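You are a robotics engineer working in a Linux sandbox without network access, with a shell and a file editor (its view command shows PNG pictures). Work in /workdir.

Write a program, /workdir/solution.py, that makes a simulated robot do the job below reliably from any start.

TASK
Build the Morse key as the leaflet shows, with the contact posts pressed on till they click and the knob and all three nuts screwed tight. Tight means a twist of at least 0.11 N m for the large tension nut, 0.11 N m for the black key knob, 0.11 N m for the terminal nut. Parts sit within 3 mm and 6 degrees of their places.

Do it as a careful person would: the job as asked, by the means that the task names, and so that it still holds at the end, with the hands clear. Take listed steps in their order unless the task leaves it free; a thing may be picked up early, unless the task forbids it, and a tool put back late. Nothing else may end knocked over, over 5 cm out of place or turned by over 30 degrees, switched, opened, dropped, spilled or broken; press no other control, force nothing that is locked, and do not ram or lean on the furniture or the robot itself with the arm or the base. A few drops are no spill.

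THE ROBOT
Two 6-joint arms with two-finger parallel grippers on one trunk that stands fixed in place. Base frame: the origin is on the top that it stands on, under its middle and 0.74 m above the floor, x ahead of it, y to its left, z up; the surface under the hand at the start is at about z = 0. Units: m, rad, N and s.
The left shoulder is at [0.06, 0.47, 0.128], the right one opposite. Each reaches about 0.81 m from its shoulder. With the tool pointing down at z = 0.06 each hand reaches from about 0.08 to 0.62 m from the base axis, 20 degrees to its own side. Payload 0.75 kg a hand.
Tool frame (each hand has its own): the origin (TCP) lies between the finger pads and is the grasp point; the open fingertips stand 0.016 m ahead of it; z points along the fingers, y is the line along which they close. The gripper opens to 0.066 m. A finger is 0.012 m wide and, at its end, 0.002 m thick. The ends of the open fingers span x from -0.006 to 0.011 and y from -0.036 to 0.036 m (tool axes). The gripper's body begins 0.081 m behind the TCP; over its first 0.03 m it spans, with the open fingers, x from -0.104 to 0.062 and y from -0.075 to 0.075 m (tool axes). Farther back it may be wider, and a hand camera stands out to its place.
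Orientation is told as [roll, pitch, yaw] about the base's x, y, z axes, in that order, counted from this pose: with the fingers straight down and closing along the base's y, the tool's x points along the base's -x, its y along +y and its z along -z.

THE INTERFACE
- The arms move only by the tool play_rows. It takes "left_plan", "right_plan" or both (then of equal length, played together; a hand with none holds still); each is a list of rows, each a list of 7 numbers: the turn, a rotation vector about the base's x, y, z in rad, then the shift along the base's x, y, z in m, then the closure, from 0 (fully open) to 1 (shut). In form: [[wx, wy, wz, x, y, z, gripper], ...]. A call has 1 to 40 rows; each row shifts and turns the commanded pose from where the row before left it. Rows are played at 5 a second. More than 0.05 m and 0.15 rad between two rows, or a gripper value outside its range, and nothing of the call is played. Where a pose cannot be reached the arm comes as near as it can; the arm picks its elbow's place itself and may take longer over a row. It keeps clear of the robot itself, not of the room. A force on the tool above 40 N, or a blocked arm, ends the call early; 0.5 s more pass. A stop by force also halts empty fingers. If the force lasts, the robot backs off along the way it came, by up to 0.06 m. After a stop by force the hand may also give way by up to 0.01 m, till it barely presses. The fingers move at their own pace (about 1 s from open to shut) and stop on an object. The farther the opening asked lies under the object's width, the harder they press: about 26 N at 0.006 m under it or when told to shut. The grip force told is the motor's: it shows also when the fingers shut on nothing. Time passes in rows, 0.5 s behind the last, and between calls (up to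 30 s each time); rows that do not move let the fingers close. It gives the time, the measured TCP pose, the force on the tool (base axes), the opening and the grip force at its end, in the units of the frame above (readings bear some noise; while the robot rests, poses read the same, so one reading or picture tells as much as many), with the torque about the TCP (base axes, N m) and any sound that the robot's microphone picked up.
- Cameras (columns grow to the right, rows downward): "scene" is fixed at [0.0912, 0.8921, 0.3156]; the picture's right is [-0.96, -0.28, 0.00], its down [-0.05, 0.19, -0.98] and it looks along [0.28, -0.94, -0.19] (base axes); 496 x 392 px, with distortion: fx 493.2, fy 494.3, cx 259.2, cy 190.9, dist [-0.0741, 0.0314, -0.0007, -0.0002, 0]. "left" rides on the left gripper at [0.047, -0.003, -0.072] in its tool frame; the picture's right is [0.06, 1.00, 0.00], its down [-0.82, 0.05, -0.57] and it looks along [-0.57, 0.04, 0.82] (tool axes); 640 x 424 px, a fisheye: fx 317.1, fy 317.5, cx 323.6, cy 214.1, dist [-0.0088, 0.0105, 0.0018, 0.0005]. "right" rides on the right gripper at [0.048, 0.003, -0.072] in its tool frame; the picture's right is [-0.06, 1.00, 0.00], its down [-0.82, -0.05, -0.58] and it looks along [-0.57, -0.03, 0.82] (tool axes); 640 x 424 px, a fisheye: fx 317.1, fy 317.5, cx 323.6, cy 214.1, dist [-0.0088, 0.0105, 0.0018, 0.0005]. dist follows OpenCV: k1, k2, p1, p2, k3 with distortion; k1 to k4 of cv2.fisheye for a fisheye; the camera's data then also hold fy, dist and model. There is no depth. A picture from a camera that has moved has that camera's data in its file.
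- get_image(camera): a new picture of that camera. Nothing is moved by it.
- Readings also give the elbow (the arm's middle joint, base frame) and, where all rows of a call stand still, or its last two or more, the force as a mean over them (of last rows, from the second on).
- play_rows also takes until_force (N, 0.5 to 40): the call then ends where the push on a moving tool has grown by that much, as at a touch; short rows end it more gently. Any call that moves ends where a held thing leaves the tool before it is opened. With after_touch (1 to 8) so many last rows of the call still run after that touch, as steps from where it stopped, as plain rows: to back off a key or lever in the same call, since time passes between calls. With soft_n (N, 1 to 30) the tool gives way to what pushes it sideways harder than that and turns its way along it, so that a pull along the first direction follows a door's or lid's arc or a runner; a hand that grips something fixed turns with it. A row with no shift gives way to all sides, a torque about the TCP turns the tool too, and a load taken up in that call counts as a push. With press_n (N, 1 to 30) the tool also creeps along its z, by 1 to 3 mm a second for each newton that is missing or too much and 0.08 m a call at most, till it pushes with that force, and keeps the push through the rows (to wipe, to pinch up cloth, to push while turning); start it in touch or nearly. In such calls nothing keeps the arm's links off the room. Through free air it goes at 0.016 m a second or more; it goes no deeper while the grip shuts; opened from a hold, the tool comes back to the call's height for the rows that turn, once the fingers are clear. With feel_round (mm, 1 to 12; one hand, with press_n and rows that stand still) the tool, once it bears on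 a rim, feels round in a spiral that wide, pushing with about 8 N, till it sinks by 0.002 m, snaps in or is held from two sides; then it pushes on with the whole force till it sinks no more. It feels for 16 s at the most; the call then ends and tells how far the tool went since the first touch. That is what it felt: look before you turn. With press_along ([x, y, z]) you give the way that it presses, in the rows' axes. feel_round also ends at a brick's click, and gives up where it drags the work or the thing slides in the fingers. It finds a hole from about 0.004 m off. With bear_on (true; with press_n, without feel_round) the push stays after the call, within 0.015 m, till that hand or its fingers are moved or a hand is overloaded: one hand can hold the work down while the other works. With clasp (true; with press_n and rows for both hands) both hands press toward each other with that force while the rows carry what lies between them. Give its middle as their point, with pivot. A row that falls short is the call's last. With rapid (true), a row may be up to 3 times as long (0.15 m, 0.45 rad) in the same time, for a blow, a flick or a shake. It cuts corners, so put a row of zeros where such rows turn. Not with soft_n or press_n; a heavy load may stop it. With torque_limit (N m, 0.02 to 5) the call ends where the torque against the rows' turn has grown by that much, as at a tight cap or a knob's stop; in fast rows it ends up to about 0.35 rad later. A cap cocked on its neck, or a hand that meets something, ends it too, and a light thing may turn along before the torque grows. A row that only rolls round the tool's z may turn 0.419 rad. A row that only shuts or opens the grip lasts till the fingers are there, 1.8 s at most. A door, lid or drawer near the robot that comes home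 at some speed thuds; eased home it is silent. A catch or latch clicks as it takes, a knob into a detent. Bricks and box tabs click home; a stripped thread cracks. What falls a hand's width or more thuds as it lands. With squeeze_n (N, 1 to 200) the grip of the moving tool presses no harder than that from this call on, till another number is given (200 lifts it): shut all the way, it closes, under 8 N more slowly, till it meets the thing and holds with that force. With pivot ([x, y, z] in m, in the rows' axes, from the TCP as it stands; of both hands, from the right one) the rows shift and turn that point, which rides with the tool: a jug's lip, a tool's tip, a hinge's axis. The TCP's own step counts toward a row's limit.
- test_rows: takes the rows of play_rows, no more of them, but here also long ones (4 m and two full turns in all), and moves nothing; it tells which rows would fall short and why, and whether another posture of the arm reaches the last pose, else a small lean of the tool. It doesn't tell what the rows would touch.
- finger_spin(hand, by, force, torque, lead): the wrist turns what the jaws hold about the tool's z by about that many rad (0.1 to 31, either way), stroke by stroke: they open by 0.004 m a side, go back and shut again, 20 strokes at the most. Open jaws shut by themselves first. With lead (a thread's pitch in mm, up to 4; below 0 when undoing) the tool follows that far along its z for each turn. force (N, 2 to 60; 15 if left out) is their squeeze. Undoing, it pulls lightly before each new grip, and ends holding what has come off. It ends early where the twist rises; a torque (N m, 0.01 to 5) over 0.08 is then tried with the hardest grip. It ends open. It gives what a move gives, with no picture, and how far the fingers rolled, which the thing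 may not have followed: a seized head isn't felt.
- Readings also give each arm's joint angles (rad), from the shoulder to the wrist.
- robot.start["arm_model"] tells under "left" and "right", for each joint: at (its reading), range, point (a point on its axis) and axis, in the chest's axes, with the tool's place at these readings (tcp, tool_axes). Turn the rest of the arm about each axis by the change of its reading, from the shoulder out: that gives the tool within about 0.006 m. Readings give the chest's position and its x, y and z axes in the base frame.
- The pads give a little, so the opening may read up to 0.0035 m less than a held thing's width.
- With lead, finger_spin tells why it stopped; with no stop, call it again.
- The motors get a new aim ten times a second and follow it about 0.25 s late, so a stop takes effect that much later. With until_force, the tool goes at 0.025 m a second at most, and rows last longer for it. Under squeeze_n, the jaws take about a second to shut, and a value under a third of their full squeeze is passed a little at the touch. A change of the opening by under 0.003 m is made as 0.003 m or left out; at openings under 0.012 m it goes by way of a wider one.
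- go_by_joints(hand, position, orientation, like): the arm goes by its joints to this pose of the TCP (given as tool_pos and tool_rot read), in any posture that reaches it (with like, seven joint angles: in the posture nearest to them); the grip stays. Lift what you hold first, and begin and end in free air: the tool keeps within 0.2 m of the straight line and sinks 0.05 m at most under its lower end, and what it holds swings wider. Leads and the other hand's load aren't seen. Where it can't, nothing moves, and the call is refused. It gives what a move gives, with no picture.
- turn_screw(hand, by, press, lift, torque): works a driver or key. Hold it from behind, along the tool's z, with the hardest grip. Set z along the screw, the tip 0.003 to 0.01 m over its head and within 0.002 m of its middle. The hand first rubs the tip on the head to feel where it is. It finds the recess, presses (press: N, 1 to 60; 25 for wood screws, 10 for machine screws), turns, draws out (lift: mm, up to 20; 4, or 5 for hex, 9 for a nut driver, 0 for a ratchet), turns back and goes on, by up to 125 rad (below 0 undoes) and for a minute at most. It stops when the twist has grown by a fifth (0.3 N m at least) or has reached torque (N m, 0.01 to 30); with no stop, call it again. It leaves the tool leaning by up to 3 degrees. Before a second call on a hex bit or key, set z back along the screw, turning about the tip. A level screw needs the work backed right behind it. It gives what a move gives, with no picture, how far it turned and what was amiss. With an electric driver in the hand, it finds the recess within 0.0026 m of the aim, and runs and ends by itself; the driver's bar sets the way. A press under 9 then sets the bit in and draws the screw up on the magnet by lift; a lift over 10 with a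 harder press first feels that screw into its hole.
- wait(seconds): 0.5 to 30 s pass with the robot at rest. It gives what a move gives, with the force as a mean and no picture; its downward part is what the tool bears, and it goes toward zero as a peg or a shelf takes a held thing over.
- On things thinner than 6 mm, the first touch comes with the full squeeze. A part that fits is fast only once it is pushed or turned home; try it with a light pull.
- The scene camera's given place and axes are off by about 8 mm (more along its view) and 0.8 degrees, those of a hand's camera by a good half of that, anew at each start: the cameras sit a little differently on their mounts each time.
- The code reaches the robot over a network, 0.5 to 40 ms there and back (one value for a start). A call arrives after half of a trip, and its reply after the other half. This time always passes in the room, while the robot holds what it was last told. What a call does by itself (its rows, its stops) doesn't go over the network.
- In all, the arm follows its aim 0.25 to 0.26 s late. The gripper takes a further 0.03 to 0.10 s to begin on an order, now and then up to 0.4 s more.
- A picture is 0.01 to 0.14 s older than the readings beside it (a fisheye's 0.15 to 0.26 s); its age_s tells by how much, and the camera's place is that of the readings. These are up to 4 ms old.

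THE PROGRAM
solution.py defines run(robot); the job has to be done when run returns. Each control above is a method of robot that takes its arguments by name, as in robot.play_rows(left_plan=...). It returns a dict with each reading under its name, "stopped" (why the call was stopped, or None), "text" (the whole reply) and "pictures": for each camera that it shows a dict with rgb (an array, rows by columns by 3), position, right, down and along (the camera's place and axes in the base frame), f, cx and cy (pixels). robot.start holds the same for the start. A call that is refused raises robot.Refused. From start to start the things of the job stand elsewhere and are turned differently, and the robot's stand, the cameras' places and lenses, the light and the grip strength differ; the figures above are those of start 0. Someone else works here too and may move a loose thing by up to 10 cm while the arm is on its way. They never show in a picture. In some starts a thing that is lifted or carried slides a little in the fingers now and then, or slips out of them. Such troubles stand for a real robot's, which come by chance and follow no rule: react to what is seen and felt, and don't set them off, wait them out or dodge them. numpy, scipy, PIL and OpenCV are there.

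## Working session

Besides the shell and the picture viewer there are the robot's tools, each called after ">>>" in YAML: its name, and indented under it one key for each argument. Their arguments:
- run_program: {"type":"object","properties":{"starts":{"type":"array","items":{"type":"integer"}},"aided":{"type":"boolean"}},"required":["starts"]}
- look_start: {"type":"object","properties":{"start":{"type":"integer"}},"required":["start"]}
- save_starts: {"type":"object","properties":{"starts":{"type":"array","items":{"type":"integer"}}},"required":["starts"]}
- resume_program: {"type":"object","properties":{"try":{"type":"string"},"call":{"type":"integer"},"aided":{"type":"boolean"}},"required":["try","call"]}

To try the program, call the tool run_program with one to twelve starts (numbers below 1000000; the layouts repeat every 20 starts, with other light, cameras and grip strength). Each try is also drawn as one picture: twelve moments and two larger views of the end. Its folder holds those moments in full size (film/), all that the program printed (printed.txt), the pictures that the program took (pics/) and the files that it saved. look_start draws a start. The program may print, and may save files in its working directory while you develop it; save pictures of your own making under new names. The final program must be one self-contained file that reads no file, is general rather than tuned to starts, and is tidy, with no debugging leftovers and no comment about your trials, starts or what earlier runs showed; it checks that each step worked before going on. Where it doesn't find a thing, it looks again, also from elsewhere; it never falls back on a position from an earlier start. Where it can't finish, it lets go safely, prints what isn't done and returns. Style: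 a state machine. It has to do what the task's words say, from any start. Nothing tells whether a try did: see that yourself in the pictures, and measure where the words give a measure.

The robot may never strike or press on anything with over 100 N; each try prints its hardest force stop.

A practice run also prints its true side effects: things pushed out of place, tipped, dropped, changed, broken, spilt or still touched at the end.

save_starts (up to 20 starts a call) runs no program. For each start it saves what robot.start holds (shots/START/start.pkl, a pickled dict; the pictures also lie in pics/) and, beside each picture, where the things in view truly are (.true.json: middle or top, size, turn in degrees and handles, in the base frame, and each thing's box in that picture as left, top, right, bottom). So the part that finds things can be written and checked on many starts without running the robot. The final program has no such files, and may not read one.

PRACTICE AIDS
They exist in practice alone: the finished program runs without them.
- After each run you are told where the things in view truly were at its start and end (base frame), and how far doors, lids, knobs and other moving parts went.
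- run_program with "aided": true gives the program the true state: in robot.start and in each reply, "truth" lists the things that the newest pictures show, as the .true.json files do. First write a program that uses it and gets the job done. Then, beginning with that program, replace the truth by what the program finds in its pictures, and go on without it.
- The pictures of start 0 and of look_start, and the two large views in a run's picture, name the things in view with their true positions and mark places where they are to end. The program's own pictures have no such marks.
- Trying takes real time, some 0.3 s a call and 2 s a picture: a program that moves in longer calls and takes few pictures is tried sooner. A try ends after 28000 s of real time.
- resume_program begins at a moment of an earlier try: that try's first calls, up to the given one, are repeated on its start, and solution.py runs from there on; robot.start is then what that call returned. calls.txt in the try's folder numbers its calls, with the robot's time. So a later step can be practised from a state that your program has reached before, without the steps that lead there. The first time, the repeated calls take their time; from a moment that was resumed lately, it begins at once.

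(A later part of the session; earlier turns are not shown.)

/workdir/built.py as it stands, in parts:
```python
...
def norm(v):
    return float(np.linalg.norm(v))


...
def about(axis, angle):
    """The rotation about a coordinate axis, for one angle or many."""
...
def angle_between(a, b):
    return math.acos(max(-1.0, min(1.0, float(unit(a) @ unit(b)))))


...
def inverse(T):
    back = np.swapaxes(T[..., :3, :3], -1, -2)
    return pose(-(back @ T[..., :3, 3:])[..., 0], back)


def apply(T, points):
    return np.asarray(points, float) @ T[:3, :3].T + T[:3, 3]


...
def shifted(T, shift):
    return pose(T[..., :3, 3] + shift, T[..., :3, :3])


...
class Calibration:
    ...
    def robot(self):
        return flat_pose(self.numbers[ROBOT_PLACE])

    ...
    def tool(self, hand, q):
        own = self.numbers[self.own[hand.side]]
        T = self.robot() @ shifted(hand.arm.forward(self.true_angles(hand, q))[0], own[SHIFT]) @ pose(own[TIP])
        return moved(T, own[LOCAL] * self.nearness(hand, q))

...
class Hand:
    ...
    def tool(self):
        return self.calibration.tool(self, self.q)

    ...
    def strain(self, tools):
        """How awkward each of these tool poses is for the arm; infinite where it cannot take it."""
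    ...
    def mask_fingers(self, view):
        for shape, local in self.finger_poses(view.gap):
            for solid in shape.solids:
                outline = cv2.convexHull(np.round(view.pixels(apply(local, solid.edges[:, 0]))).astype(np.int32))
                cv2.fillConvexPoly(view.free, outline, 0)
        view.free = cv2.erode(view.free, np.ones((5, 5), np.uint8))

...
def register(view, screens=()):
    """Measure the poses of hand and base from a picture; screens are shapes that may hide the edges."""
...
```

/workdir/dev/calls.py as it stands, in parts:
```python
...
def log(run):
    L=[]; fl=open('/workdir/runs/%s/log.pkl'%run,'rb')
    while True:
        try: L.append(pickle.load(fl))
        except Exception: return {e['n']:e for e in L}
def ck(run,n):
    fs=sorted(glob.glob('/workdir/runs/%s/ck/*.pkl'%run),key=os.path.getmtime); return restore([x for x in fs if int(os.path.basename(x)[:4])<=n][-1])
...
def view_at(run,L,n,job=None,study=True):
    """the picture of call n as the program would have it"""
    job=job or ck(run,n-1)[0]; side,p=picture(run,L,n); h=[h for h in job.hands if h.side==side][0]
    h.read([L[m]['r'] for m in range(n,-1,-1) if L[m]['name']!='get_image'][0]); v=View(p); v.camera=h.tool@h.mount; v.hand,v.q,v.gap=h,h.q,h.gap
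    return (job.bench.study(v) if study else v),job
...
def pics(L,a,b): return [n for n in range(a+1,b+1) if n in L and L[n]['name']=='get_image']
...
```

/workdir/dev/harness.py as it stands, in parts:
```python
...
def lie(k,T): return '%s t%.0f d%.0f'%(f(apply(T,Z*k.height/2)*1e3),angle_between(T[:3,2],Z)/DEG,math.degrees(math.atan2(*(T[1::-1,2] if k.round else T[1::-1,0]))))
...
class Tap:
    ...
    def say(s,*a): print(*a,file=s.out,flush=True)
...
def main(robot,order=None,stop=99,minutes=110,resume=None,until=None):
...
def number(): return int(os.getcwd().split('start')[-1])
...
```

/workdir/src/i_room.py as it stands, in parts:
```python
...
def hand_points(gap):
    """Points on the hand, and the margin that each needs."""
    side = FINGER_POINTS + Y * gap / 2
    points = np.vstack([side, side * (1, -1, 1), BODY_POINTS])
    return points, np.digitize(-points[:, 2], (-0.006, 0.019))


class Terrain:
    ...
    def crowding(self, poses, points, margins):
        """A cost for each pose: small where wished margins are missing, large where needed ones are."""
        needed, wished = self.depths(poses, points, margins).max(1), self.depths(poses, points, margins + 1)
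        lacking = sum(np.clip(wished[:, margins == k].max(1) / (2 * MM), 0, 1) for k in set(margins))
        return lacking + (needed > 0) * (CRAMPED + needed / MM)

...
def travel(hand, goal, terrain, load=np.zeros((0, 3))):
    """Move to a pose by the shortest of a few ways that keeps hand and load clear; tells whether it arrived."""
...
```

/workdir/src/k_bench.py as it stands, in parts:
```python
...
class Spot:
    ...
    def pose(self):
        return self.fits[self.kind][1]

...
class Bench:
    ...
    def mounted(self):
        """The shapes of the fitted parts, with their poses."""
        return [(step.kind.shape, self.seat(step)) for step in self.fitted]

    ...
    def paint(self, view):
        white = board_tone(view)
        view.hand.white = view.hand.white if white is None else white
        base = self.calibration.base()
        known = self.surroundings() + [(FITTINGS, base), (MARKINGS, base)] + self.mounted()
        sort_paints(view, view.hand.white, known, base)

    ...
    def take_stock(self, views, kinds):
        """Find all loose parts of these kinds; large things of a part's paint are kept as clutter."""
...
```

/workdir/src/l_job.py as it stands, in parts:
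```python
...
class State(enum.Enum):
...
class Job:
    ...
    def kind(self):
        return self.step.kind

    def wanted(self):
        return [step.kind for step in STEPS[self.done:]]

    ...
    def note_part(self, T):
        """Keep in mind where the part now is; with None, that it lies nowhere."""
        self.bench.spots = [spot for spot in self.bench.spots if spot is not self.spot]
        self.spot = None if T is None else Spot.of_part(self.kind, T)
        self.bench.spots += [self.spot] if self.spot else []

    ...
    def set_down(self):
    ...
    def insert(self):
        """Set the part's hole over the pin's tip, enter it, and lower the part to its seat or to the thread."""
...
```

```bash
cd /workdir; grep -v "^   #" runs/042_start178/trace.txt | sed -n '48,140p' | cut -c1-400
```

```text
PICK spring call 84 sim 167 real 325 cpu 68
   confirm 0.57 [-159.5 108.2 5.6] t90 d-0 by [0.4 0.5 -0.1] true [-160 108 6] t90 y90
   settle 3 [0.3 0.2 0.0 -0.1 -0.0 0.2]
   grip 10.2 32.6
CARRY spring call 92 sim 180 real 341 cpu 69
   held 0.63 [-0.4 1.8 0.6 -0.1 -0.2 0.6] gap 10.2 [-114.5 88.2 30.0] t3 d-55 true [-116 90 30] t180 y73
SET_DOWN spring call 94 sim 185 real 352 cpu 69
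   settle 1 [-0.2 0.1 -0.1 0.4 0.1 -1.5]
   dip 1 [-0.0 0.2 -0.0 1.1 1.1 0.8] F [-0.6, 0.4, 4.1]
INSPECT spring call 100 sim 192 real 361 cpu 69
   review True spring 1.06 post 0.72 nut 0.51 [-111.7 93.4 20.0] t0 d-69 true [-111 93 20] t180 y73
PLAN spring call 105 sim 207 real 383 cpu 71
   plan Rfit 1.3(0,3>3)
PICK spring call 105 sim 207 real 384 cpu 71
   confirm 1.00 [-111.2 92.3 19.8] t0 d-119 by [0.5 -1.1 -0.2] true [-111 93 20] t180 y73
   settle 7 [-0.4 -0.2 0.2 -0.2 0.4 -0.3]
   grip 10.8 33.0
CARRY spring call 117 sim 221 real 400 cpu 71
   DROP spring [0.5 -8.0 0.0] true [-12 -11 38] t180 y97 seat [-14 0 38]
   SETBACK the coil spring slipped from the fingers
SEARCH spring call 122 sim 227 real 409 cpu 71
   stock 1 lever 0.93 [-47 -147]; cradle 1.14 [37 -91]; plate 1.18 [61 -239]; knob 0.96 [-5 -201]; tnut 1.17 [76 -293]; red 1.19 [-140 -60]; post 0.69 [124 99]; green 1.10 [-2 226]; bush 1.00 [45 245]; nut 0.96 [-134 54]; nut 0.80 [-165 228]
CHECK spring call 157 sim 286 real 529 cpu 100
   sight 0.21 [0.9 0.8 0.1 0.1 -0.0 0.7] [-13.8 0.4 39.1] t1 d-48 true [-12 -11 38] t180 y97
   sight 0.27 [1.4 -1.0 0.0 0.1 -0.3 -0.7] [-14.2 0.1 37.7] t2 d-125 true [-12 -11 38] t180 y97
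   SETBACK the coil spring was not seen on its pin
SURVEY spring call 162 sim 329 real 576 cpu 100
   travel short left [0.2 -0.2 0.1 -12.1 18.3 -8.6]
   travel short left [1.2 0.6 -0.0 -19.1 43.3 -39.3]
   stock 1 lever 0.99 [-45 -148]; cradle 1.15 [36 -92]; plate 1.18 [62 -240]; knob 0.96 [-6 -204]; tnut 1.20 [77 -293]; post 0.87 [124 100]; nut 1.03 [-134 58]; red 1.17 [-138 -62]; green 1.20 [-3 224]; bush 1.11 [45 244]; nut 0.79 [-164 228]; spring 0.92 [-10 -9]
INSPECT spring call 197 sim 390 real 714 cpu 135
   review True spring 1.03 post 0.82 knob 0.74 nut 0.69 bush 0.51 [-11.6 -10.8 38.2] t0 d162 true [-12 -11 38] t180 y97
halt done 1 CHOOSE sim 432 real 764 cpu 137 mem 219
```

```bash
cd /workdir; grep -v "^   #" runs/042_start178/trace.txt | sed -n '1,48p' | cut -c1-250 | grep -v "settle\|dip\|grip\|push\|stir"; echo; grep -v "^   #" runs/040_start178/trace.txt | sed -n '48,60p' | cut -c1-250; grep -c . runs/042_start178/calls.txt
```

```text
LOCATE post call 0 sim 0 real 0 cpu 1
SURVEY post call 4 sim 5 real 11 cpu 1
   stock 1 lever 0.93 [-45 -150]; cradle 1.15 [36 -94]; plate 1.18 [61 -242]; knob 0.96 [-6 -203]; tnut 1.18 [77 -296]; post 0.84 [134 149]; post 0.81 [124 99]; nut 0.93 [-133 55]; bush 1.09 [45 244]; red 1.19 [-137 -64]; green 1.19 [-2 224]; nut 0.8
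INSPECT post call 30 sim 40 real 126 cpu 56
   review True post 0.87 nut 0.66 spring 0.66 [129.7 151.4 17.1] t90 d130 true [130 151 17] t91 y130
PLAN post call 35 sim 82 real 170 cpu 61
   plan Lstand 14.7(9,-30>59)@-112,150
PICK post call 35 sim 82 real 170 cpu 61
   confirm 0.87 [129.4 150.2 17.0] t90 d131 by [-0.3 -1.2 -0.1] true [130 151 17] t91 y130
CARRY post call 41 sim 95 real 187 cpu 62
   held 0.73 [0.1 2.9 -0.3 -0.2 0.1 0.1] gap 12.6 [-112.5 149.7 33.2] t4 d48 true [-110 149 34] t1 y-150
SET_DOWN post call 43 sim 100 real 198 cpu 62
PLAN post call 48 sim 107 real 210 cpu 62
   plan Rfit 0.3(0,-3>-3)
PICK post call 48 sim 107 real 210 cpu 62
   confirm 0.84 [-110.5 148.2 20.0] t0 d4 by [3.8 -2.5 -0.0] true [-111 149 20] t0 y-150
CARRY post call 56 sim 121 real 228 cpu 62
   held 0.71 [1.3 -0.4 0.2 0.4 -0.1 0.7] gap 12.9 [-40.9 -0.3 60.4] t2 d-83 true [-40 2 61] t1 y-49
INSERT post call 58 sim 125 real 238 cpu 62
   held 0.68 [0.5 0.6 0.1 0.2 -0.1 -0.3] gap 12.9 [-42.9 -0.7 50.1] t1 d-139 true [-43 0 50] t0 y-49
   lower 1 [0.2 0.1 -0.0 0.4 0.6 0.9] F [0.9, 2.9, 8.8] 
   !!69 heard: snap
CHECK post call 72 sim 138 real 275 cpu 62
   sight 0.83 [0.1 0.0 -0.2 0.1 0.0 -0.3] [-42.8 -0.2 38.1] t0 d-78 true [-42 0 38] t0 y-49
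INSPECT spring call 74 sim 140 real 280 cpu 62
   review True spring 0.83 post 0.56 nut 0.51 [-159.7 108.2 5.8] t90 d2 true [-160 108 6] t90 y90
PLAN spring call 78 sim 149 real 296 cpu 65
   plan Rstand 13.4(0,-35>54)@-112,90
PICK spring call 78 sim 149 real 296 cpu 66
   confirm 0.54 [-159.4 108.1 5.7] t90 d0 by [0.4 0.1 -0.1] true [-160 108 6] t90 y90
   SETBACK the coil spring was not where it had been seen
INSPECT spring call 80 sim 154 real 304 cpu 66
   review True spring 0.76 post 0.56 nut 0.56 [-159.9 108.1 5.8] t90 d2 true [-160 108 6] t90 y90
PLAN spring call 84 sim 167 real 324 cpu 68
   plan Rstand 13.6(0,-36>54)@-112,90
PICK spring call 84 sim 167 real 325 cpu 68

CHECK post call 97 sim 173 real 524 cpu 51
   sight 0.83 [-0.0 -0.1 -0.0 0.2 -0.1 -0.2] [-42.6 -0.2 38.2] t0 d166 true [-42 0 38] t0 y-95
INSPECT spring call 99 sim 175 real 529 cpu 51
   review True spring 0.76 nut 0.52 [-160.0 107.9 5.7] t90 d2 true [-160 108 6] t90 y90
PLAN spring call 103 sim 184 real 547 cpu 52
   plan Rstand 13.5(0,-35>54)@-56,90
PICK spring call 103 sim 184 real 547 cpu 53
   confirm 0.53 [-159.6 106.5 5.5] t90 d0 by [0.4 -0.9 -0.2] true [-160 108 6] t90 y90
   SETBACK the coil spring was not where it had been seen
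INSPECT spring call 105 sim 189 real 554 cpu 53
   review False spring 0.76 nut 0.52
   SETBACK the coil spring was not found
SURVEY spring call 109 sim 203 real 576 cpu 53
201
```

```bash
cd /workdir; grep -h "^INSPECT" runs/04[0]_start17*/trace.txt -m1 | head -5; uptime; cat > tmp/prof.py <<'E'
import sys; sys.path.insert(0,'/workdir/dev')
from calls import *
import cProfile,pstats
run='042_start178'; L=log(run); job,ex=ck(run,162)
ns=pics(L,162,197); t=time.process_time()
views=[view_at(run,L,n,job,study=False)[0] for n in ns]; print(len(views),time.process_time()-t)
def go():
    for v in views: v.hand.mask_fingers(v)
    for v in views: register(v,job.bench.mounted())
    for v in views: job.bench.paint(v)
    job.bench.stray=job.kind; job.bench.take_stock(views,set(job.wanted()))
cProfile.run('go()','tmp/p.out'); pstats.Stats('tmp/p.out').sort_stats('cumtime').print_stats(16)
E
python tmp/prof.py | cut -c1-130 | grep -v "^$"
```

```text
INSPECT post call 30 sim 39 real 175 cpu 29
INSPECT post call 30 sim 39 real 252 cpu 33
INSPECT post call 30 sim 39 real 241 cpu 36
INSPECT post call 30 sim 39 real 250 cpu 41
INSPECT post call 30 sim 38 real 217 cpu 38
 03:00:45 up 19:36,  0 users,  load average: 0.11, 0.18, 0.18
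17 0.28984930200000003
Sat Dec 26 03:01:28 2026    tmp/p.out
         12257433 function calls (12256300 primitive calls) in 42.696 seconds
   Ordered by: cumulative time
   List reduced from 389 to 16 due to restriction <16>
   ncalls  tottime  percall  cumtime  percall filename:lineno(function)
        1    0.000    0.000   42.697   42.697 {built-in method builtins.exec}
        1    0.000    0.000   42.697   42.697 <string>:1(<module>)
        1    0.000    0.000   42.697   42.697 /workdir/tmp/prof.py:7(go)
        1    0.000    0.000   41.937   41.937 /workdir/src/k_bench.py:141(take_stock)
       12    0.002    0.000   41.648    3.471 /workdir/src/k_bench.py:20(judge)
       38    0.034    0.001   41.646    1.096 /workdir/src/h_parts.py:236(recognise)
     2533    0.083    0.000   22.000    0.009 /workdir/src/h_parts.py:158(best_shift)
     1219    0.015    0.000   18.691    0.015 /workdir/src/h_parts.py:252(fits_from)
     2533    0.053    0.000   17.567    0.007 {built-in method builtins.sum}
    12024    1.274    0.000   17.514    0.001 /workdir/src/h_parts.py:163(<genexpr>)
      682    0.041    0.000   16.273    0.024 /workdir/src/h_parts.py:206(fit_part)
      699    0.840    0.001   16.187    0.023 /workdir/src/c_vision.py:129(adjust)
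     9491   16.005    0.002   16.005    0.002 {matchTemplate}
     7983    0.376    0.000    7.447    0.001 /workdir/src/c_vision.py:72(__init__)
     2046    0.028    0.000    7.256    0.004 /workdir/src/h_parts.py:219(<lambda>)
     3215    0.754    0.000    5.103    0.002 /workdir/src/h_parts.py:134(draw)
```

```bash
cd /workdir; cat > solution.py <<'E'
import sys; sys.path.insert(0,'/workdir/dev'); sys.path.insert(0,'/workdir/tmp')
from harness import *
import harness
# step, place, frame
CASES={178:(2,(0.093,0.041),'robot'),161:(0,(0.085,-0.05),'robot'),162:(4,(0.07,0.10),'robot'),158:(6,(0.10,-0.30),'robot'),
       172:(3,(0.165,0.27),'kit'),169:(0,(0.0,-0.40),'kit')}
def run(robot):
    k,xy,frame=CASES[number()]; box={'phase':0}
    g=Job.carry
    def carry(job):
        if box['phase']: box['phase']=2; return g(job)
        box['phase']=1; hand,move,kind=job.hand,job.move,job.kind
        p=np.r_[xy,0]; p=apply(job.calibration.robot(),p) if frame=='robot' else p
        R=(hand.tool@job.held)[:3,:3]; tilt=angle_between(R[:,2],Z)/DEG; R=move.part[:3,:3]
        terrain=job.bench.terrain(); opts=[]
        for a in np.arange(36)*10*DEG:
            Q=about(2,a)@R; T=pose(p-Q@kind.middle*(1,1,0)-Z*(kind.shape.corners@Q[2]).min(),Q); tool=(T@inverse(job.held))[None]
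            opts.append((float((hand.strain(tool)+terrain.crowding(shifted(tool,Z*0.002),*hand_points(move.width+NARROW)))[0]),a,T))
        c,a,T=min(opts,key=lambda o:o[0]); job.robot.say('   PLACE cost %.1f'%c,lie(kind,T))
        job.move=move._replace(goal=T,purpose=LAY)
        travel(hand,shifted(T@inverse(job.held),Z*0.012),terrain,apply(job.held,kind.points))
        job.set_down(); job.note_part(None)
        job.bench.spots=[s for s in job.bench.spots if s.paint!=kind.paint]; box['p']=p
        return State.CHOOSE
    Job.carry=carry
    g2=Job.choose
    def choose(job):
        if box['phase']==1:
            near=[s for s in job.bench.spots if s.paint!=job.kind.paint or norm((s.centre-box['p'])[:2])<0.04]
            job.bench.spots=near
        return g2(job)
    Job.choose=choose
    main(robot,order=[k],stop=1,minutes=18,until=lambda job:box['phase']==2 or job.setbacks>4)
E
python - <<'E'
import sys; sys.path.insert(0,'/workdir/dev')
from harness import *
print([(i,s.kind.name) for i,s in enumerate(STEPS)])
E
```

```text
[(0, 'contact post'), (1, 'contact post'), (2, 'coil spring'), (3, 'brass bearing cradle'), (4, 'red collar'), (5, 'green collar'), (6, 'terminal nut'), (7, 'terminal nut'), (8, 'brass key lever'), (9, 'brown finger plate'), (10, 'white bush'), (11, 'large tension nut'), (12, 'black key knob')]
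```

>>> run_program:
  starts: [178,161,162,158,172,169]
  aided: true

```text
start 178: the program ran to its end; ended at 430 s after 178 calls; force stops 0; side effects: key spring is still touched; picture: runs/043_start178/film.png
truly, at the start (base frame, m): brass bearing cradle middle [0.356, -0.213, 0.027], turned 9.0 degrees; coil spring middle [0.16, -0.012, 0.006], turned 90.0 degrees; brass key lever middle [0.275, -0.264, 0.026], turned 88.0 degrees; white bush middle [0.365, 0.124, 0.014], turned -126.0 degrees; brown finger plate middle [0.38, -0.36, 0.02], turned -90.0 degrees; green collar middle [0.318, 0.104, 0.015], turned 85.0 degrees; red collar middle [0.183, -0.182, 0.015], turned 14.0 degrees; contact post middle [0.45, 0.031, 0.017], turned 130.0 degrees; contact post middle [0.442, -0.021, 0.017], turned -153.0 degrees; large tension nut middle [0.395, -0.413, 0.017], turned 75.0 degrees; black key knob middle [0.312, -0.321, 0.024], turned -93.0 degrees; terminal nut middle [0.156, 0.107, 0.007], turned 11.0 degrees; terminal nut middle [0.187, -0.063, 0.017], turned -27.0 degrees; duster middle [0.302, 0.351, 0.018], its own corners [[0.232, 0.326, 0.001], [0.18, 0.378, 0.007], [0.45, 0.357, 0.001], [0.328, 0.236, 0.001]], 28% lying open; morse key base middle [0.32, -0.12, 0.043], turned -90.0 degrees; beige job board middle [0.32, -0.12, 0.012], turned -90.0 degrees
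truly, at the end (base frame, m): brass bearing cradle middle [0.356, -0.213, 0.027], turned 9.0 degrees; coil spring middle [0.21, 0.027, 0.031], turned 152.0 degrees; brass key lever middle [0.275, -0.264, 0.026], turned 88.0 degrees; white bush middle [0.365, 0.124, 0.014], turned -126.0 degrees; brown finger plate middle [0.38, -0.36, 0.02], turned -90.0 degrees; green collar middle [0.318, 0.104, 0.015], turned 85.0 degrees; red collar middle [0.183, -0.182, 0.015], turned 14.0 degrees; contact post middle [0.45, 0.031, 0.017], turned 130.0 degrees; contact post middle [0.442, -0.021, 0.017], turned -153.0 degrees; large tension nut middle [0.395, -0.413, 0.017], turned 75.0 degrees; black key knob middle [0.312, -0.321, 0.024], turned -93.0 degrees; terminal nut middle [0.156, 0.107, 0.007], turned 11.0 degrees; terminal nut middle [0.187, -0.063, 0.017], turned -27.0 degrees; morse key base middle [0.32, -0.12, 0.043], turned -90.0 degrees; beige job board middle [0.32, -0.12, 0.012], turned -90.0 degrees; duster middle [0.302, 0.351, 0.018], its own corners [[0.232, 0.326, 0.001], [0.18, 0.378, 0.007], [0.45, 0.357, 0.001], [0.328, 0.236, 0.001]], 28% lying open
Setback: the coil spring was not where it had been seen.
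Setback: the coil spring was not found.
Setback: the coil spring was not found.
Setback: the coil spring was not found.
halt done 0 SET_DOWN sim 430 real 949 cpu 182 mem 223

start 161: the program ran to its end; ended at 371 s after 163 calls; force stops 0; side effects: none; picture: runs/043_start161/film.png
truly, at the start (base frame, m): brass bearing cradle middle [0.438, 0.136, 0.027], turned 74.0 degrees; coil spring middle [0.297, -0.236, 0.02], turned 11.0 degrees; brass key lever middle [0.388, -0.361, 0.022], turned -32.0 degrees; white bush middle [0.165, -0.108, 0.007], turned 104.0 degrees; brown finger plate middle [0.38, -0.31, 0.02], turned -90.0 degrees; green collar middle [0.398, 0.213, 0.015], turned -169.0 degrees; red collar middle [0.199, -0.28, 0.015], turned -31.0 degrees; contact post middle [0.433, -0.002, 0.017], turned -95.0 degrees; contact post middle [0.472, 0.018, 0.007], turned -135.0 degrees; large tension nut middle [0.292, -0.185, 0.017], turned 28.0 degrees; black key knob middle [0.29, -0.31, 0.024], turned -90.0 degrees; terminal nut middle [0.193, -0.031, 0.017], turned -147.0 degrees; terminal nut middle [0.217, 0.188, 0.017], turned 117.0 degrees; morse key base middle [0.32, -0.07, 0.043], turned -90.0 degrees; beige job board middle [0.32, -0.07, 0.012], turned -90.0 degrees; morse key leaflet middle [0.589, -0.074, 0.133], turned -90.0 degrees
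truly, at the end (base frame, m): brass bearing cradle middle [0.438, 0.136, 0.027], turned 74.0 degrees; coil spring middle [0.297, -0.236, 0.02], turned 11.0 degrees; brass key lever middle [0.388, -0.361, 0.022], turned -32.0 degrees; white bush middle [0.165, -0.108, 0.007], turned 104.0 degrees; brown finger plate middle [0.38, -0.31, 0.02], turned -90.0 degrees; green collar middle [0.398, 0.213, 0.015], turned -169.0 degrees; red collar middle [0.199, -0.28, 0.015], turned -31.0 degrees; contact post middle [0.083, -0.05, 0.007], turned 134.0 degrees; contact post middle [0.472, 0.018, 0.007], turned -135.0 degrees; large tension nut middle [0.292, -0.185, 0.017], turned 28.0 degrees; black key knob middle [0.29, -0.31, 0.024], turned -90.0 degrees; terminal nut middle [0.193, -0.031, 0.017], turned -147.0 degrees; terminal nut middle [0.217, 0.188, 0.017], turned 117.0 degrees; morse key base middle [0.32, -0.07, 0.043], turned -90.0 degrees; beige job board middle [0.32, -0.07, 0.012], turned -90.0 degrees; morse key leaflet middle [0.589, -0.074, 0.133], turned -90.0 degrees
Setback: the contact post was not where it had been seen.
Setback: the contact post was not found.
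Setback: the contact post was not found.
Setback: the contact post was not found.
Setback: the contact post was not found.
halt done 0 SURVEY sim 371 real 825 cpu 161 mem 222

start 162: the program ran to its end; ended at 218 s after 97 calls; force stops 0; side effects: key collar is still touched; picture: runs/043_start162/film.png
truly, at the start (base frame, m): brass bearing cradle middle [0.45, 0.123, 0.027], turned -101.0 degrees; coil spring middle [0.286, -0.168, 0.02], turned -158.0 degrees; brass key lever middle [0.432, -0.36, 0.022], turned 156.0 degrees; white bush middle [0.336, 0.2, 0.014], turned -172.0 degrees; brown finger plate middle [0.38, -0.31, 0.02], turned -90.0 degrees; green collar middle [0.158, 0.031, 0.005], turned 67.0 degrees; red collar middle [0.22, -0.162, 0.015], turned 47.0 degrees; contact post middle [0.433, -0.032, 0.017], turned -68.0 degrees; contact post middle [0.417, -0.258, 0.017], turned 10.0 degrees; large tension nut middle [0.282, 0.071, 0.017], turned -166.0 degrees; black key knob middle [0.31, -0.317, 0.024], turned -54.0 degrees; terminal nut middle [0.201, 0.096, 0.017], turned 60.0 degrees; terminal nut middle [0.237, 0.165, 0.017], turned -36.0 degrees; morse key base middle [0.32, -0.07, 0.043], turned -90.0 degrees; beige job board middle [0.32, -0.07, 0.012], turned -90.0 degrees; morse key leaflet middle [0.593, -0.04, 0.133], turned -88.0 degrees
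truly, at the end (base frame, m): brass bearing cradle middle [0.45, 0.123, 0.027], turned -101.0 degrees; coil spring middle [0.286, -0.168, 0.02], turned -158.0 degrees; brass key lever middle [0.432, -0.36, 0.022], turned 156.0 degrees; white bush middle [0.336, 0.2, 0.014], turned -172.0 degrees; brown finger plate middle [0.38, -0.31, 0.02], turned -90.0 degrees; green collar middle [0.158, 0.031, 0.005], turned 67.0 degrees; red collar middle [0.38, -0.109, 0.069], turned -62.0 degrees; contact post middle [0.433, -0.032, 0.017], turned -68.0 degrees; contact post middle [0.417, -0.258, 0.017], turned 10.0 degrees; large tension nut middle [0.282, 0.071, 0.017], turned -166.0 degrees; black key knob middle [0.31, -0.317, 0.024], turned -54.0 degrees; terminal nut middle [0.201, 0.096, 0.017], turned 60.0 degrees; terminal nut middle [0.237, 0.165, 0.017], turned -36.0 degrees; morse key base middle [0.32, -0.07, 0.043], turned -90.0 degrees; beige job board middle [0.32, -0.07, 0.012], turned -90.0 degrees; duster middle [0.302, 0.401, 0.018], its own corners [[0.232, 0.376, 0.001], [0.18, 0.428, 0.007], [0.45, 0.406, 0.001], [0.328, 0.286, 0.001]], 28% lying open
Setback: the red collar was not found.
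halt done 0 INSERT sim 218 real 384 cpu 63 mem 219

start 158: the program ran to its end; ended at 306 s after 130 calls; force stops 0; side effects: key nut is still touched; picture: runs/043_start158/film.png
truly, at the start (base frame, m): brass bearing cradle middle [0.356, -0.213, 0.027], turned 9.0 degrees; coil spring middle [0.16, -0.012, 0.006], turned 90.0 degrees; brass key lever middle [0.275, -0.264, 0.026], turned 88.0 degrees; white bush middle [0.365, 0.124, 0.014], turned -126.0 degrees; brown finger plate middle [0.38, -0.36, 0.02], turned -90.0 degrees; green collar middle [0.318, 0.104, 0.015], turned 85.0 degrees; red collar middle [0.183, -0.182, 0.015], turned 14.0 degrees; contact post middle [0.45, 0.031, 0.017], turned 130.0 degrees; contact post middle [0.442, -0.021, 0.017], turned -153.0 degrees; large tension nut middle [0.395, -0.413, 0.017], turned 74.0 degrees; black key knob middle [0.312, -0.321, 0.024], turned -93.0 degrees; terminal nut middle [0.156, 0.107, 0.007], turned 11.0 degrees; terminal nut middle [0.187, -0.063, 0.017], turned -27.0 degrees; duster middle [0.302, 0.351, 0.018], its own corners [[0.232, 0.326, 0.001], [0.18, 0.378, 0.007], [0.45, 0.356, 0.001], [0.328, 0.236, 0.001]], 28% lying open; morse key base middle [0.32, -0.12, 0.043], turned -90.0 degrees; beige job board middle [0.32, -0.12, 0.012], turned -90.0 degrees
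truly, at the end (base frame, m): brass bearing cradle middle [0.356, -0.213, 0.027], turned 9.0 degrees; coil spring middle [0.16, -0.012, 0.006], turned 90.0 degrees; brass key lever middle [0.275, -0.264, 0.026], turned 88.0 degrees; white bush middle [0.365, 0.124, 0.014], turned -126.0 degrees; brown finger plate middle [0.38, -0.36, 0.02], turned -90.0 degrees; green collar middle [0.318, 0.104, 0.015], turned 85.0 degrees; red collar middle [0.183, -0.182, 0.015], turned 14.0 degrees; contact post middle [0.45, 0.031, 0.017], turned 130.0 degrees; contact post middle [0.442, -0.021, 0.017], turned -153.0 degrees; large tension nut middle [0.395, -0.413, 0.017], turned 74.0 degrees; black key knob middle [0.312, -0.321, 0.024], turned -93.0 degrees; terminal nut middle [0.156, 0.107, 0.007], turned 11.0 degrees; terminal nut middle [0.38, -0.157, 0.07], turned -50.0 degrees; morse key base middle [0.32, -0.12, 0.043], turned -90.0 degrees; beige job board middle [0.32, -0.12, 0.012], turned -90.0 degrees; duster middle [0.302, 0.351, 0.018], its own corners [[0.232, 0.326, 0.001], [0.18, 0.378, 0.007], [0.45, 0.356, 0.001], [0.328, 0.236, 0.001]], 28% lying open
Setback: the terminal nut was not found.
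Setback: the terminal nut was not found.
halt done 0 INSERT sim 306 real 718 cpu 142 mem 219

start 172: the program ran to its end; ended at 246 s after 107 calls; force stops 0; side effects: key cradle is still touched; key cradle does not stay where it was left; picture: runs/043_start172/film.png
truly, at the start (base frame, m): brass bearing cradle middle [0.494, 0.026, 0.027], turned -177.0 degrees; coil spring middle [0.335, 0.413, 0.006], turned -6.0 degrees; brass key lever middle [0.362, -0.095, 0.03], turned -90.0 degrees; white bush middle [0.321, 0.286, 0.014], turned 126.0 degrees; brown finger plate middle [0.43, -0.16, 0.02], turned -90.0 degrees; green collar middle [0.422, 0.392, 0.007], turned 139.0 degrees; red collar middle [0.271, -0.064, 0.015], turned -4.0 degrees; contact post middle [0.407, 0.192, 0.017], turned 0.0 degrees; contact post middle [0.446, 0.155, 0.017], turned -43.0 degrees; large tension nut middle [0.502, -0.166, 0.017], turned -90.0 degrees; black key knob middle [0.534, -0.237, 0.014], turned 7.0 degrees; terminal nut middle [0.286, 0.276, 0.017], turned -160.0 degrees; terminal nut middle [0.232, 0.269, 0.017], turned 165.0 degrees; morse key base middle [0.37, 0.08, 0.043], turned -90.0 degrees; beige job board middle [0.37, 0.08, 0.012], turned -90.0 degrees; morse key leaflet middle [0.635, 0.08, 0.133], turned -90.0 degrees
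truly, at the end (base frame, m): brass bearing cradle middle [0.385, 0.078, 0.068], turned -90.0 degrees; coil spring middle [0.335, 0.413, 0.006], turned -6.0 degrees; brass key lever middle [0.362, -0.095, 0.03], turned -90.0 degrees; white bush middle [0.321, 0.286, 0.014], turned 126.0 degrees; brown finger plate middle [0.43, -0.16, 0.02], turned -90.0 degrees; red collar middle [0.271, -0.064, 0.015], turned -4.0 degrees; contact post middle [0.407, 0.192, 0.017], turned 0.0 degrees; contact post middle [0.446, 0.155, 0.017], turned -43.0 degrees; large tension nut middle [0.502, -0.166, 0.017], turned -90.0 degrees; black key knob middle [0.534, -0.237, 0.014], turned 7.0 degrees; terminal nut middle [0.286, 0.276, 0.017], turned -160.0 degrees; terminal nut middle [0.209, 0.271, 0.007], turned 13.0 degrees; morse key base middle [0.37, 0.08, 0.043], turned -90.0 degrees; beige job board middle [0.37, 0.08, 0.012], turned -90.0 degrees; morse key leaflet middle [0.635, 0.08, 0.133], turned -90.0 degrees
Setback: the brass bearing cradle was not found.
halt done 0 INSERT sim 246 real 532 cpu 80 mem 222

start 169: the program ran to its end; ended at 427 s after 171 calls; force stops 0; side effects: none; picture: runs/043_start169/film.png
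truly, at the start (base frame, m): brass bearing cradle middle [0.433, 0.095, 0.027], turned 84.0 degrees; coil spring middle [0.352, 0.012, 0.02], turned 6.0 degrees; brass key lever middle [0.366, -0.249, 0.022], turned 110.0 degrees; white bush middle [0.445, 0.197, 0.004], turned -160.0 degrees; brown finger plate middle [0.43, -0.36, 0.02], turned -90.0 degrees; green collar middle [0.238, 0.104, 0.015], turned -153.0 degrees; red collar middle [0.247, -0.269, 0.015], turned -64.0 degrees; contact post middle [0.5, -0.194, 0.017], turned 162.0 degrees; contact post middle [0.497, -0.012, 0.017], turned -86.0 degrees; large tension nut middle [0.244, -0.126, 0.017], turned 74.0 degrees; black key knob middle [0.448, -0.411, 0.024], turned 115.0 degrees; terminal nut middle [0.491, 0.128, 0.017], turned -140.0 degrees; terminal nut middle [0.237, -0.017, 0.017], turned 73.0 degrees; morse key base middle [0.37, -0.12, 0.043], turned -90.0 degrees; beige job board middle [0.37, -0.12, 0.012], turned -90.0 degrees; duster middle [0.352, 0.351, 0.018], its own corners [[0.282, 0.326, 0.001], [0.23, 0.378, 0.007], [0.5, 0.357, 0.001], [0.378, 0.236, 0.001]], 28% lying open
truly, at the end (base frame, m): brass bearing cradle middle [0.433, 0.095, 0.027], turned 84.0 degrees; coil spring middle [0.352, 0.012, 0.02], turned 6.0 degrees; brass key lever middle [0.366, -0.249, 0.022], turned 110.0 degrees; white bush middle [0.445, 0.197, 0.004], turned -160.0 degrees; brown finger plate middle [0.43, -0.36, 0.02], turned -90.0 degrees; green collar middle [0.238, 0.104, 0.015], turned -153.0 degrees; red collar middle [0.247, -0.269, 0.015], turned -64.0 degrees; contact post middle [0.5, -0.194, 0.017], turned 162.0 degrees; contact post middle [0.367, -0.52, 0.007], turned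 85.0 degrees; large tension nut middle [0.244, -0.126, 0.017], turned 74.0 degrees; black key knob middle [0.448, -0.411, 0.024], turned 115.0 degrees; terminal nut middle [0.491, 0.128, 0.017], turned -140.0 degrees; terminal nut middle [0.237, -0.017, 0.017], turned 73.0 degrees; duster middle [0.352, 0.351, 0.018], its own corners [[0.282, 0.326, 0.001], [0.23, 0.378, 0.007], [0.5, 0.357, 0.001], [0.378, 0.236, 0.001]], 28% lying open; morse key base middle [0.37, -0.12, 0.043], turned -90.0 degrees; beige job board middle [0.37, -0.12, 0.012], turned -90.0 degrees
Setback: the contact post was not where it had been seen.
Setback: the contact post was not found.
Setback: the contact post was not found.
Setback: the contact post was not found.
Setback: the contact post was not found.
halt done 0 SURVEY sim 427 real 956 cpu 188 mem 221
```

```bash
cd /workdir; for n in 178 161 162 158 172 169; do echo "== $n"; grep -v "^   #" runs/043_start$n/trace.txt | sed -n '/PLACE/,$p' | cut -c1-330 | grep -v "settle\|dip\|push\|stir"; done
```

```text
== 178
   PLACE cost 0.2 [-223.4 162.9 5.8] t90 d3
   SETBACK the coil spring was not found
SURVEY spring call 57 sim 125 real 289 cpu 57
   stock 1 lever 0.95 [-47 -149]; cradle 1.14 [37 -92]; plate 1.17 [61 -239]; knob 0.96 [-5 -202]; tnut 1.17 [76 -293]; red 1.19 [-139 -61]; post 0.85 [133 149]; post 0.64 [124 99]; nut 0.98 [-135 54]; green 1.11 [-2 225]; bush 1.00 [45 244]; nut 0.77 [-165 227]
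   SETBACK the coil spring was not found
SURVEY spring call 92 sim 185 real 447 cpu 104
   travel short left [0.4 0.0 0.1 -12.0 16.8 -10.2]
   travel short left [-0.3 0.3 0.0 -19.2 41.1 -20.5]
   stock 1 lever 0.98 [-45 -149]; cradle 1.15 [36 -93]; plate 1.17 [61 -240]; knob 0.95 [-6 -205]; tnut 1.20 [77 -293]; post 0.86 [134 150]; post 0.85 [125 99]; nut 1.04 [-134 57]; red 1.17 [-138 -63]; green 1.20 [-3 223]; bush 1.12 [45 244]; nut 0.80 [-164 227]; spring 0.38 [-224 162]
INSPECT spring call 127 sim 276 real 675 cpu 146
   review True post 0.46 [-220.9 161.5 9.7] t143 d24 true [122 99 17] t91 y-153
   SETBACK the coil spring was not found
SURVEY spring call 131 sim 315 real 722 cpu 147
   stock 1 lever 0.92 [-46 -149]; cradle 1.14 [36 -93]; plate 1.17 [61 -241]; knob 0.96 [-5 -204]; tnut 1.19 [77 -293]; post 0.83 [134 150]; post 0.81 [124 99]; nut 1.02 [-135 56]; red 1.19 [-139 -62]; bush 1.10 [45 244]; green 1.20 [-2 224]; nut 0.89 [-164 228]; spring 0.37 [-226 162]
INSPECT spring call 166 sim 375 real 866 cpu 181
   review True spring 0.66 [-223.9 161.3 5.8] t90 d1 true [-224 162 6] t90 y93
PLAN spring call 170 sim 415 real 918 cpu 182
   plan Lstand 13.9(0,-30>59)@-112,150
PICK spring call 170 sim 415 real 919 cpu 182
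   confirm 0.53 [-224.5 161.5 5.7] t90 d2 by [-0.6 -0.1 -0.1] true [-224 162 6] t90 y93
   grip 10.2 32.9
CARRY spring call 176 sim 425 real 935 cpu 182
   held 0.63 [1.2 3.3 -2.0 0.2 0.3 1.1] gap 10.2 [-110.0 149.2 30.0] t5 d74 true [-110 147 31] t179 y152
halt done 0 SET_DOWN sim 430 real 949 cpu 182 mem 223
== 161
   PLACE cost 0.0 [-236.3 19.2 7.1] t90 d45
   SETBACK the contact post was not found
SURVEY post call 54 sim 125 real 268 cpu 53
   stock 1 lever 1.03 [68 -291]; cradle 1.13 [121 206]; plate 1.16 [62 -240]; knob 0.97 [-29 -242]; tnut 1.18 [-28 -115]; nut 1.05 [-104 258]; nut 0.96 [-129 36]; green 1.21 [78 283]; spring 0.83 [152 87]; red 1.17 [-120 -211]; spring 1.00 [-24 -167]; bush 0.76 [-159 -38]
   SETBACK the contact post was not found
SURVEY post call 89 sim 184 real 421 cpu 97
   stock 1 lever 1.01 [68 -293]; cradle 1.05 [121 206]; plate 1.11 [62 -240]; knob 0.94 [-28 -246]; tnut 1.16 [-27 -116]; nut 1.02 [-104 260]; nut 1.03 [-128 39]; green 1.19 [78 283]; spring 0.94 [-23 -167]; spring 0.76 [152 89]; red 1.15 [-121 -211]; bush 0.84 [-157 -39]; spring 0.53 [-241 18]
   SETBACK the contact post was not found
SURVEY post call 126 sim 277 real 643 cpu 130
   stock 1 lever 1.05 [68 -292]; cradle 1.12 [121 207]; plate 1.13 [62 -241]; knob 0.93 [-29 -244]; tnut 1.17 [-27 -116]; nut 1.01 [-128 38]; nut 1.01 [-104 258]; green 1.20 [78 283]; spring 0.84 [152 88]; spring 0.99 [-23 -166]; red 1.17 [-121 -211]; bush 0.74 [-157 -39]; spring 0.47 [-243 19]
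   SETBACK the contact post was not found
halt done 0 SURVEY sim 371 real 825 cpu 161 mem 222
== 162
   PLACE cost 1.5 [-250.3 168.1 4.9] t0 d171
   SETBACK the red collar was not found
SURVEY red call 48 sim 98 real 230 cpu 33
   stock 1 lever 1.06 [115 -287]; cradle 1.13 [134 193]; plate 1.18 [61 -239]; knob 0.93 [-8 -249]; tnut 1.12 [-38 141]; nut 1.07 [-121 166]; post 0.81 [113 39]; nut 1.06 [-84 233]; green 1.20 [-162 101]; post 0.93 [97 -188]; bush 1.10 [16 270]; red 1.10 [-249 170]; spring 1.04 [-35 -97]
INSPECT red call 83 sim 157 real 331 cpu 62
   review True red 1.17 [-248.9 170.8 4.9] t0 d-16 true [-249 170 5] t0 y-16
PLAN red call 87 sim 199 real 360 cpu 62
   plan Rfit 1.5(0,6>6)
PICK red call 87 sim 199 real 361 cpu 62
   confirm 1.07 [-250.0 168.4 5.0] t0 d-89 by [-1.1 -2.3 0.1] true [-249 170 5] t0 y-16
   grip 13.9 21.8
CARRY red call 95 sim 215 real 377 cpu 62
   held 0.68 [0.7 -0.4 -0.0 -0.0 -0.0 -1.2] gap 13.3 [60.3 -39.1 69.0] t1 d-161 true [60 -39 69] t1 y-62
halt done 0 INSERT sim 218 real 384 cpu 63 mem 219
== 158
   PLACE cost 1.0 [-221.3 -178.6 6.5] t0 d33
   SETBACK the terminal nut was not found
SURVEY nut call 48 sim 103 real 254 cpu 60
   stock 1 lever 0.92 [-47 -149]; cradle 1.15 [38 -91]; plate 1.19 [61 -239]; knob 1.00 [-6 -201]; tnut 1.17 [77 -293]; post 0.88 [133 149]; post 0.67 [124 99]; red 1.20 [-137 -62]; green 1.13 [-2 224]; bush 1.08 [45 244]; nut 0.72 [-165 227]; bush 0.81 [-230 -182]; post 0.42 [-160 109]
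   SETBACK the terminal nut was not found
SURVEY nut call 83 sim 162 real 412 cpu 104
   travel short left [0.5 0.2 -0.2 -17.9 44.3 -31.0]
   stock 1 lever 1.00 [-45 -149]; cradle 1.14 [36 -93]; plate 1.19 [62 -240]; knob 0.96 [-5 -206]; tnut 1.20 [77 -293]; post 0.78 [134 150]; post 0.80 [124 99]; green 1.21 [-2 223]; red 1.19 [-138 -63]; bush 1.11 [45 244]; nut 0.75 [-226 -184]; nut 0.82 [-164 228]; spring 0.49 [-160 108]
INSPECT nut call 118 sim 254 real 641 cpu 140
   review True nut 0.99 post 0.57 spring 0.52 [-222.2 -182.7 6.4] t0 d-116 true [-223 -181 7] t0 y3
PLAN nut call 122 sim 293 real 696 cpu 141
   plan Rfit 1.3(0,-2>-3)
PICK nut call 122 sim 293 real 696 cpu 142
   confirm 1.03 [-221.4 -182.7 6.4] t0 d-122 by [0.7 -0.0 -0.0] true [-223 -181 7] t0 y3
   grip 15.7 27.4
CARRY nut call 128 sim 303 real 711 cpu 142
   held 0.72 [0.0 0.8 -0.1 -0.4 0.0 -0.7] gap 15.7 [60.4 -38.5 70.3] t1 d55 true [60 -37 70] t0 y-50
halt done 0 INSERT sim 306 real 718 cpu 142 mem 219
== 172
   PLACE cost 0.1 [165.0 270.0 16.7] t0 d53
   SETBACK the brass bearing cradle was not found
SURVEY cradle call 56 sim 116 real 275 cpu 45
   stock 1 cradle 1.02 [171 273]; lever 1.08 [-4 -174]; plate 1.18 [62 -239]; tnut 1.23 [137 -246]; knob 0.77 [171 -317]; post 0.88 [77 75]; nut 1.07 [-85 196]; post 0.72 [37 112]; green 0.91 [52 313]; bush 1.11 [-49 207]; red 1.18 [-99 -145]; nut 0.80 [-161 192]; spring 0.69 [-35 333]
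INSPECT cradle call 93 sim 177 real 397 cpu 77
   review True cradle 1.06 [165.5 270.1 21.6] t11 d51 true [166 270 22] t11 y140
PLAN cradle call 98 sim 225 real 479 cpu 80
   plan Lfit 2.7(8,-25>-18)
PICK cradle call 98 sim 225 real 479 cpu 80
   confirm 1.14 [165.3 269.9 21.6] t11 d51 by [-0.2 -0.2 -0.0] true [166 270 22] t11 y140
   grip 29.7 26.6
CARRY cradle call 104 sim 236 real 502 cpu 80
   held 0.60 [0.5 -0.1 -0.0 -0.2 0.0 -0.1] gap 29.7 [15.2 -0.7 67.9] t1 d-180 true [15 -2 68] t1 y-90
halt done 0 INSERT sim 246 real 532 cpu 80 mem 222
== 169
   PLACE cost 0.0 [0.0 -400.0 7.1] t90 d-6
   SETBACK the contact post was not found
SURVEY post call 55 sim 132 real 313 cpu 68
   stock 1 lever 1.04 [-5 -131]; cradle 1.11 [63 216]; plate 1.18 [61 -239]; knob 0.94 [82 -289]; tnut 1.20 [-127 -6]; post 0.82 [133 -73]; nut 0.98 [-138 101]; nut 1.05 [123 247]; bush 1.13 [75 316]; red 1.19 [-123 -150]; spring 0.97 [-19 131]; spring 0.51 [-4 -400]; green 1.04 [-133 222]
   SETBACK the contact post was not found
SURVEY post call 92 sim 193 real 471 cpu 118
   travel short left [-0.1 -0.0 -0.0 -31.3 38.7 -20.1]
   travel short left [-0.5 -0.3 -0.1 -31.9 61.1 -21.3]
   stock 1 lever 1.01 [-5 -131]; cradle 1.13 [65 215]; plate 1.17 [61 -240]; knob 0.90 [84 -290]; tnut 1.18 [-127 -6]; post 0.78 [134 -75]; nut 1.06 [-135 103]; nut 1.05 [124 248]; bush 1.13 [75 316]; red 1.17 [-123 -150]; spring 0.99 [-17 132]; green 1.01 [-135 221]; nut 0.40 [-5 -402]
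   SETBACK the contact post was not found
SURVEY post call 129 sim 286 real 694 cpu 154
   travel short left [-0.0 -0.2 0.2 -19.5 20.7 -11.3]
   travel short left [-0.4 -0.2 -0.1 -23.1 33.7 -18.8]
   stock 1 lever 1.03 [-5 -131]; cradle 1.14 [64 216]; plate 1.17 [61 -241]; knob 0.92 [83 -287]; tnut 1.20 [-127 -6]; post 0.75 [133 -74]; nut 1.02 [-136 103]; nut 1.03 [124 250]; bush 1.15 [75 317]; red 1.18 [-123 -149]; spring 1.02 [-18 131]; green 1.14 [-136 222]; post 0.31 [-4 -404]
INSPECT post call 166 sim 380 real 890 cpu 186
   review True spring 0.63 post 0.61 nut 0.47 [-4.8 -401.8 5.8] t90 d-3 true [-18 132 20] t0 y6
   SETBACK the contact post was not found
halt done 0 SURVEY sim 427 real 956 cpu 188 mem 221
```

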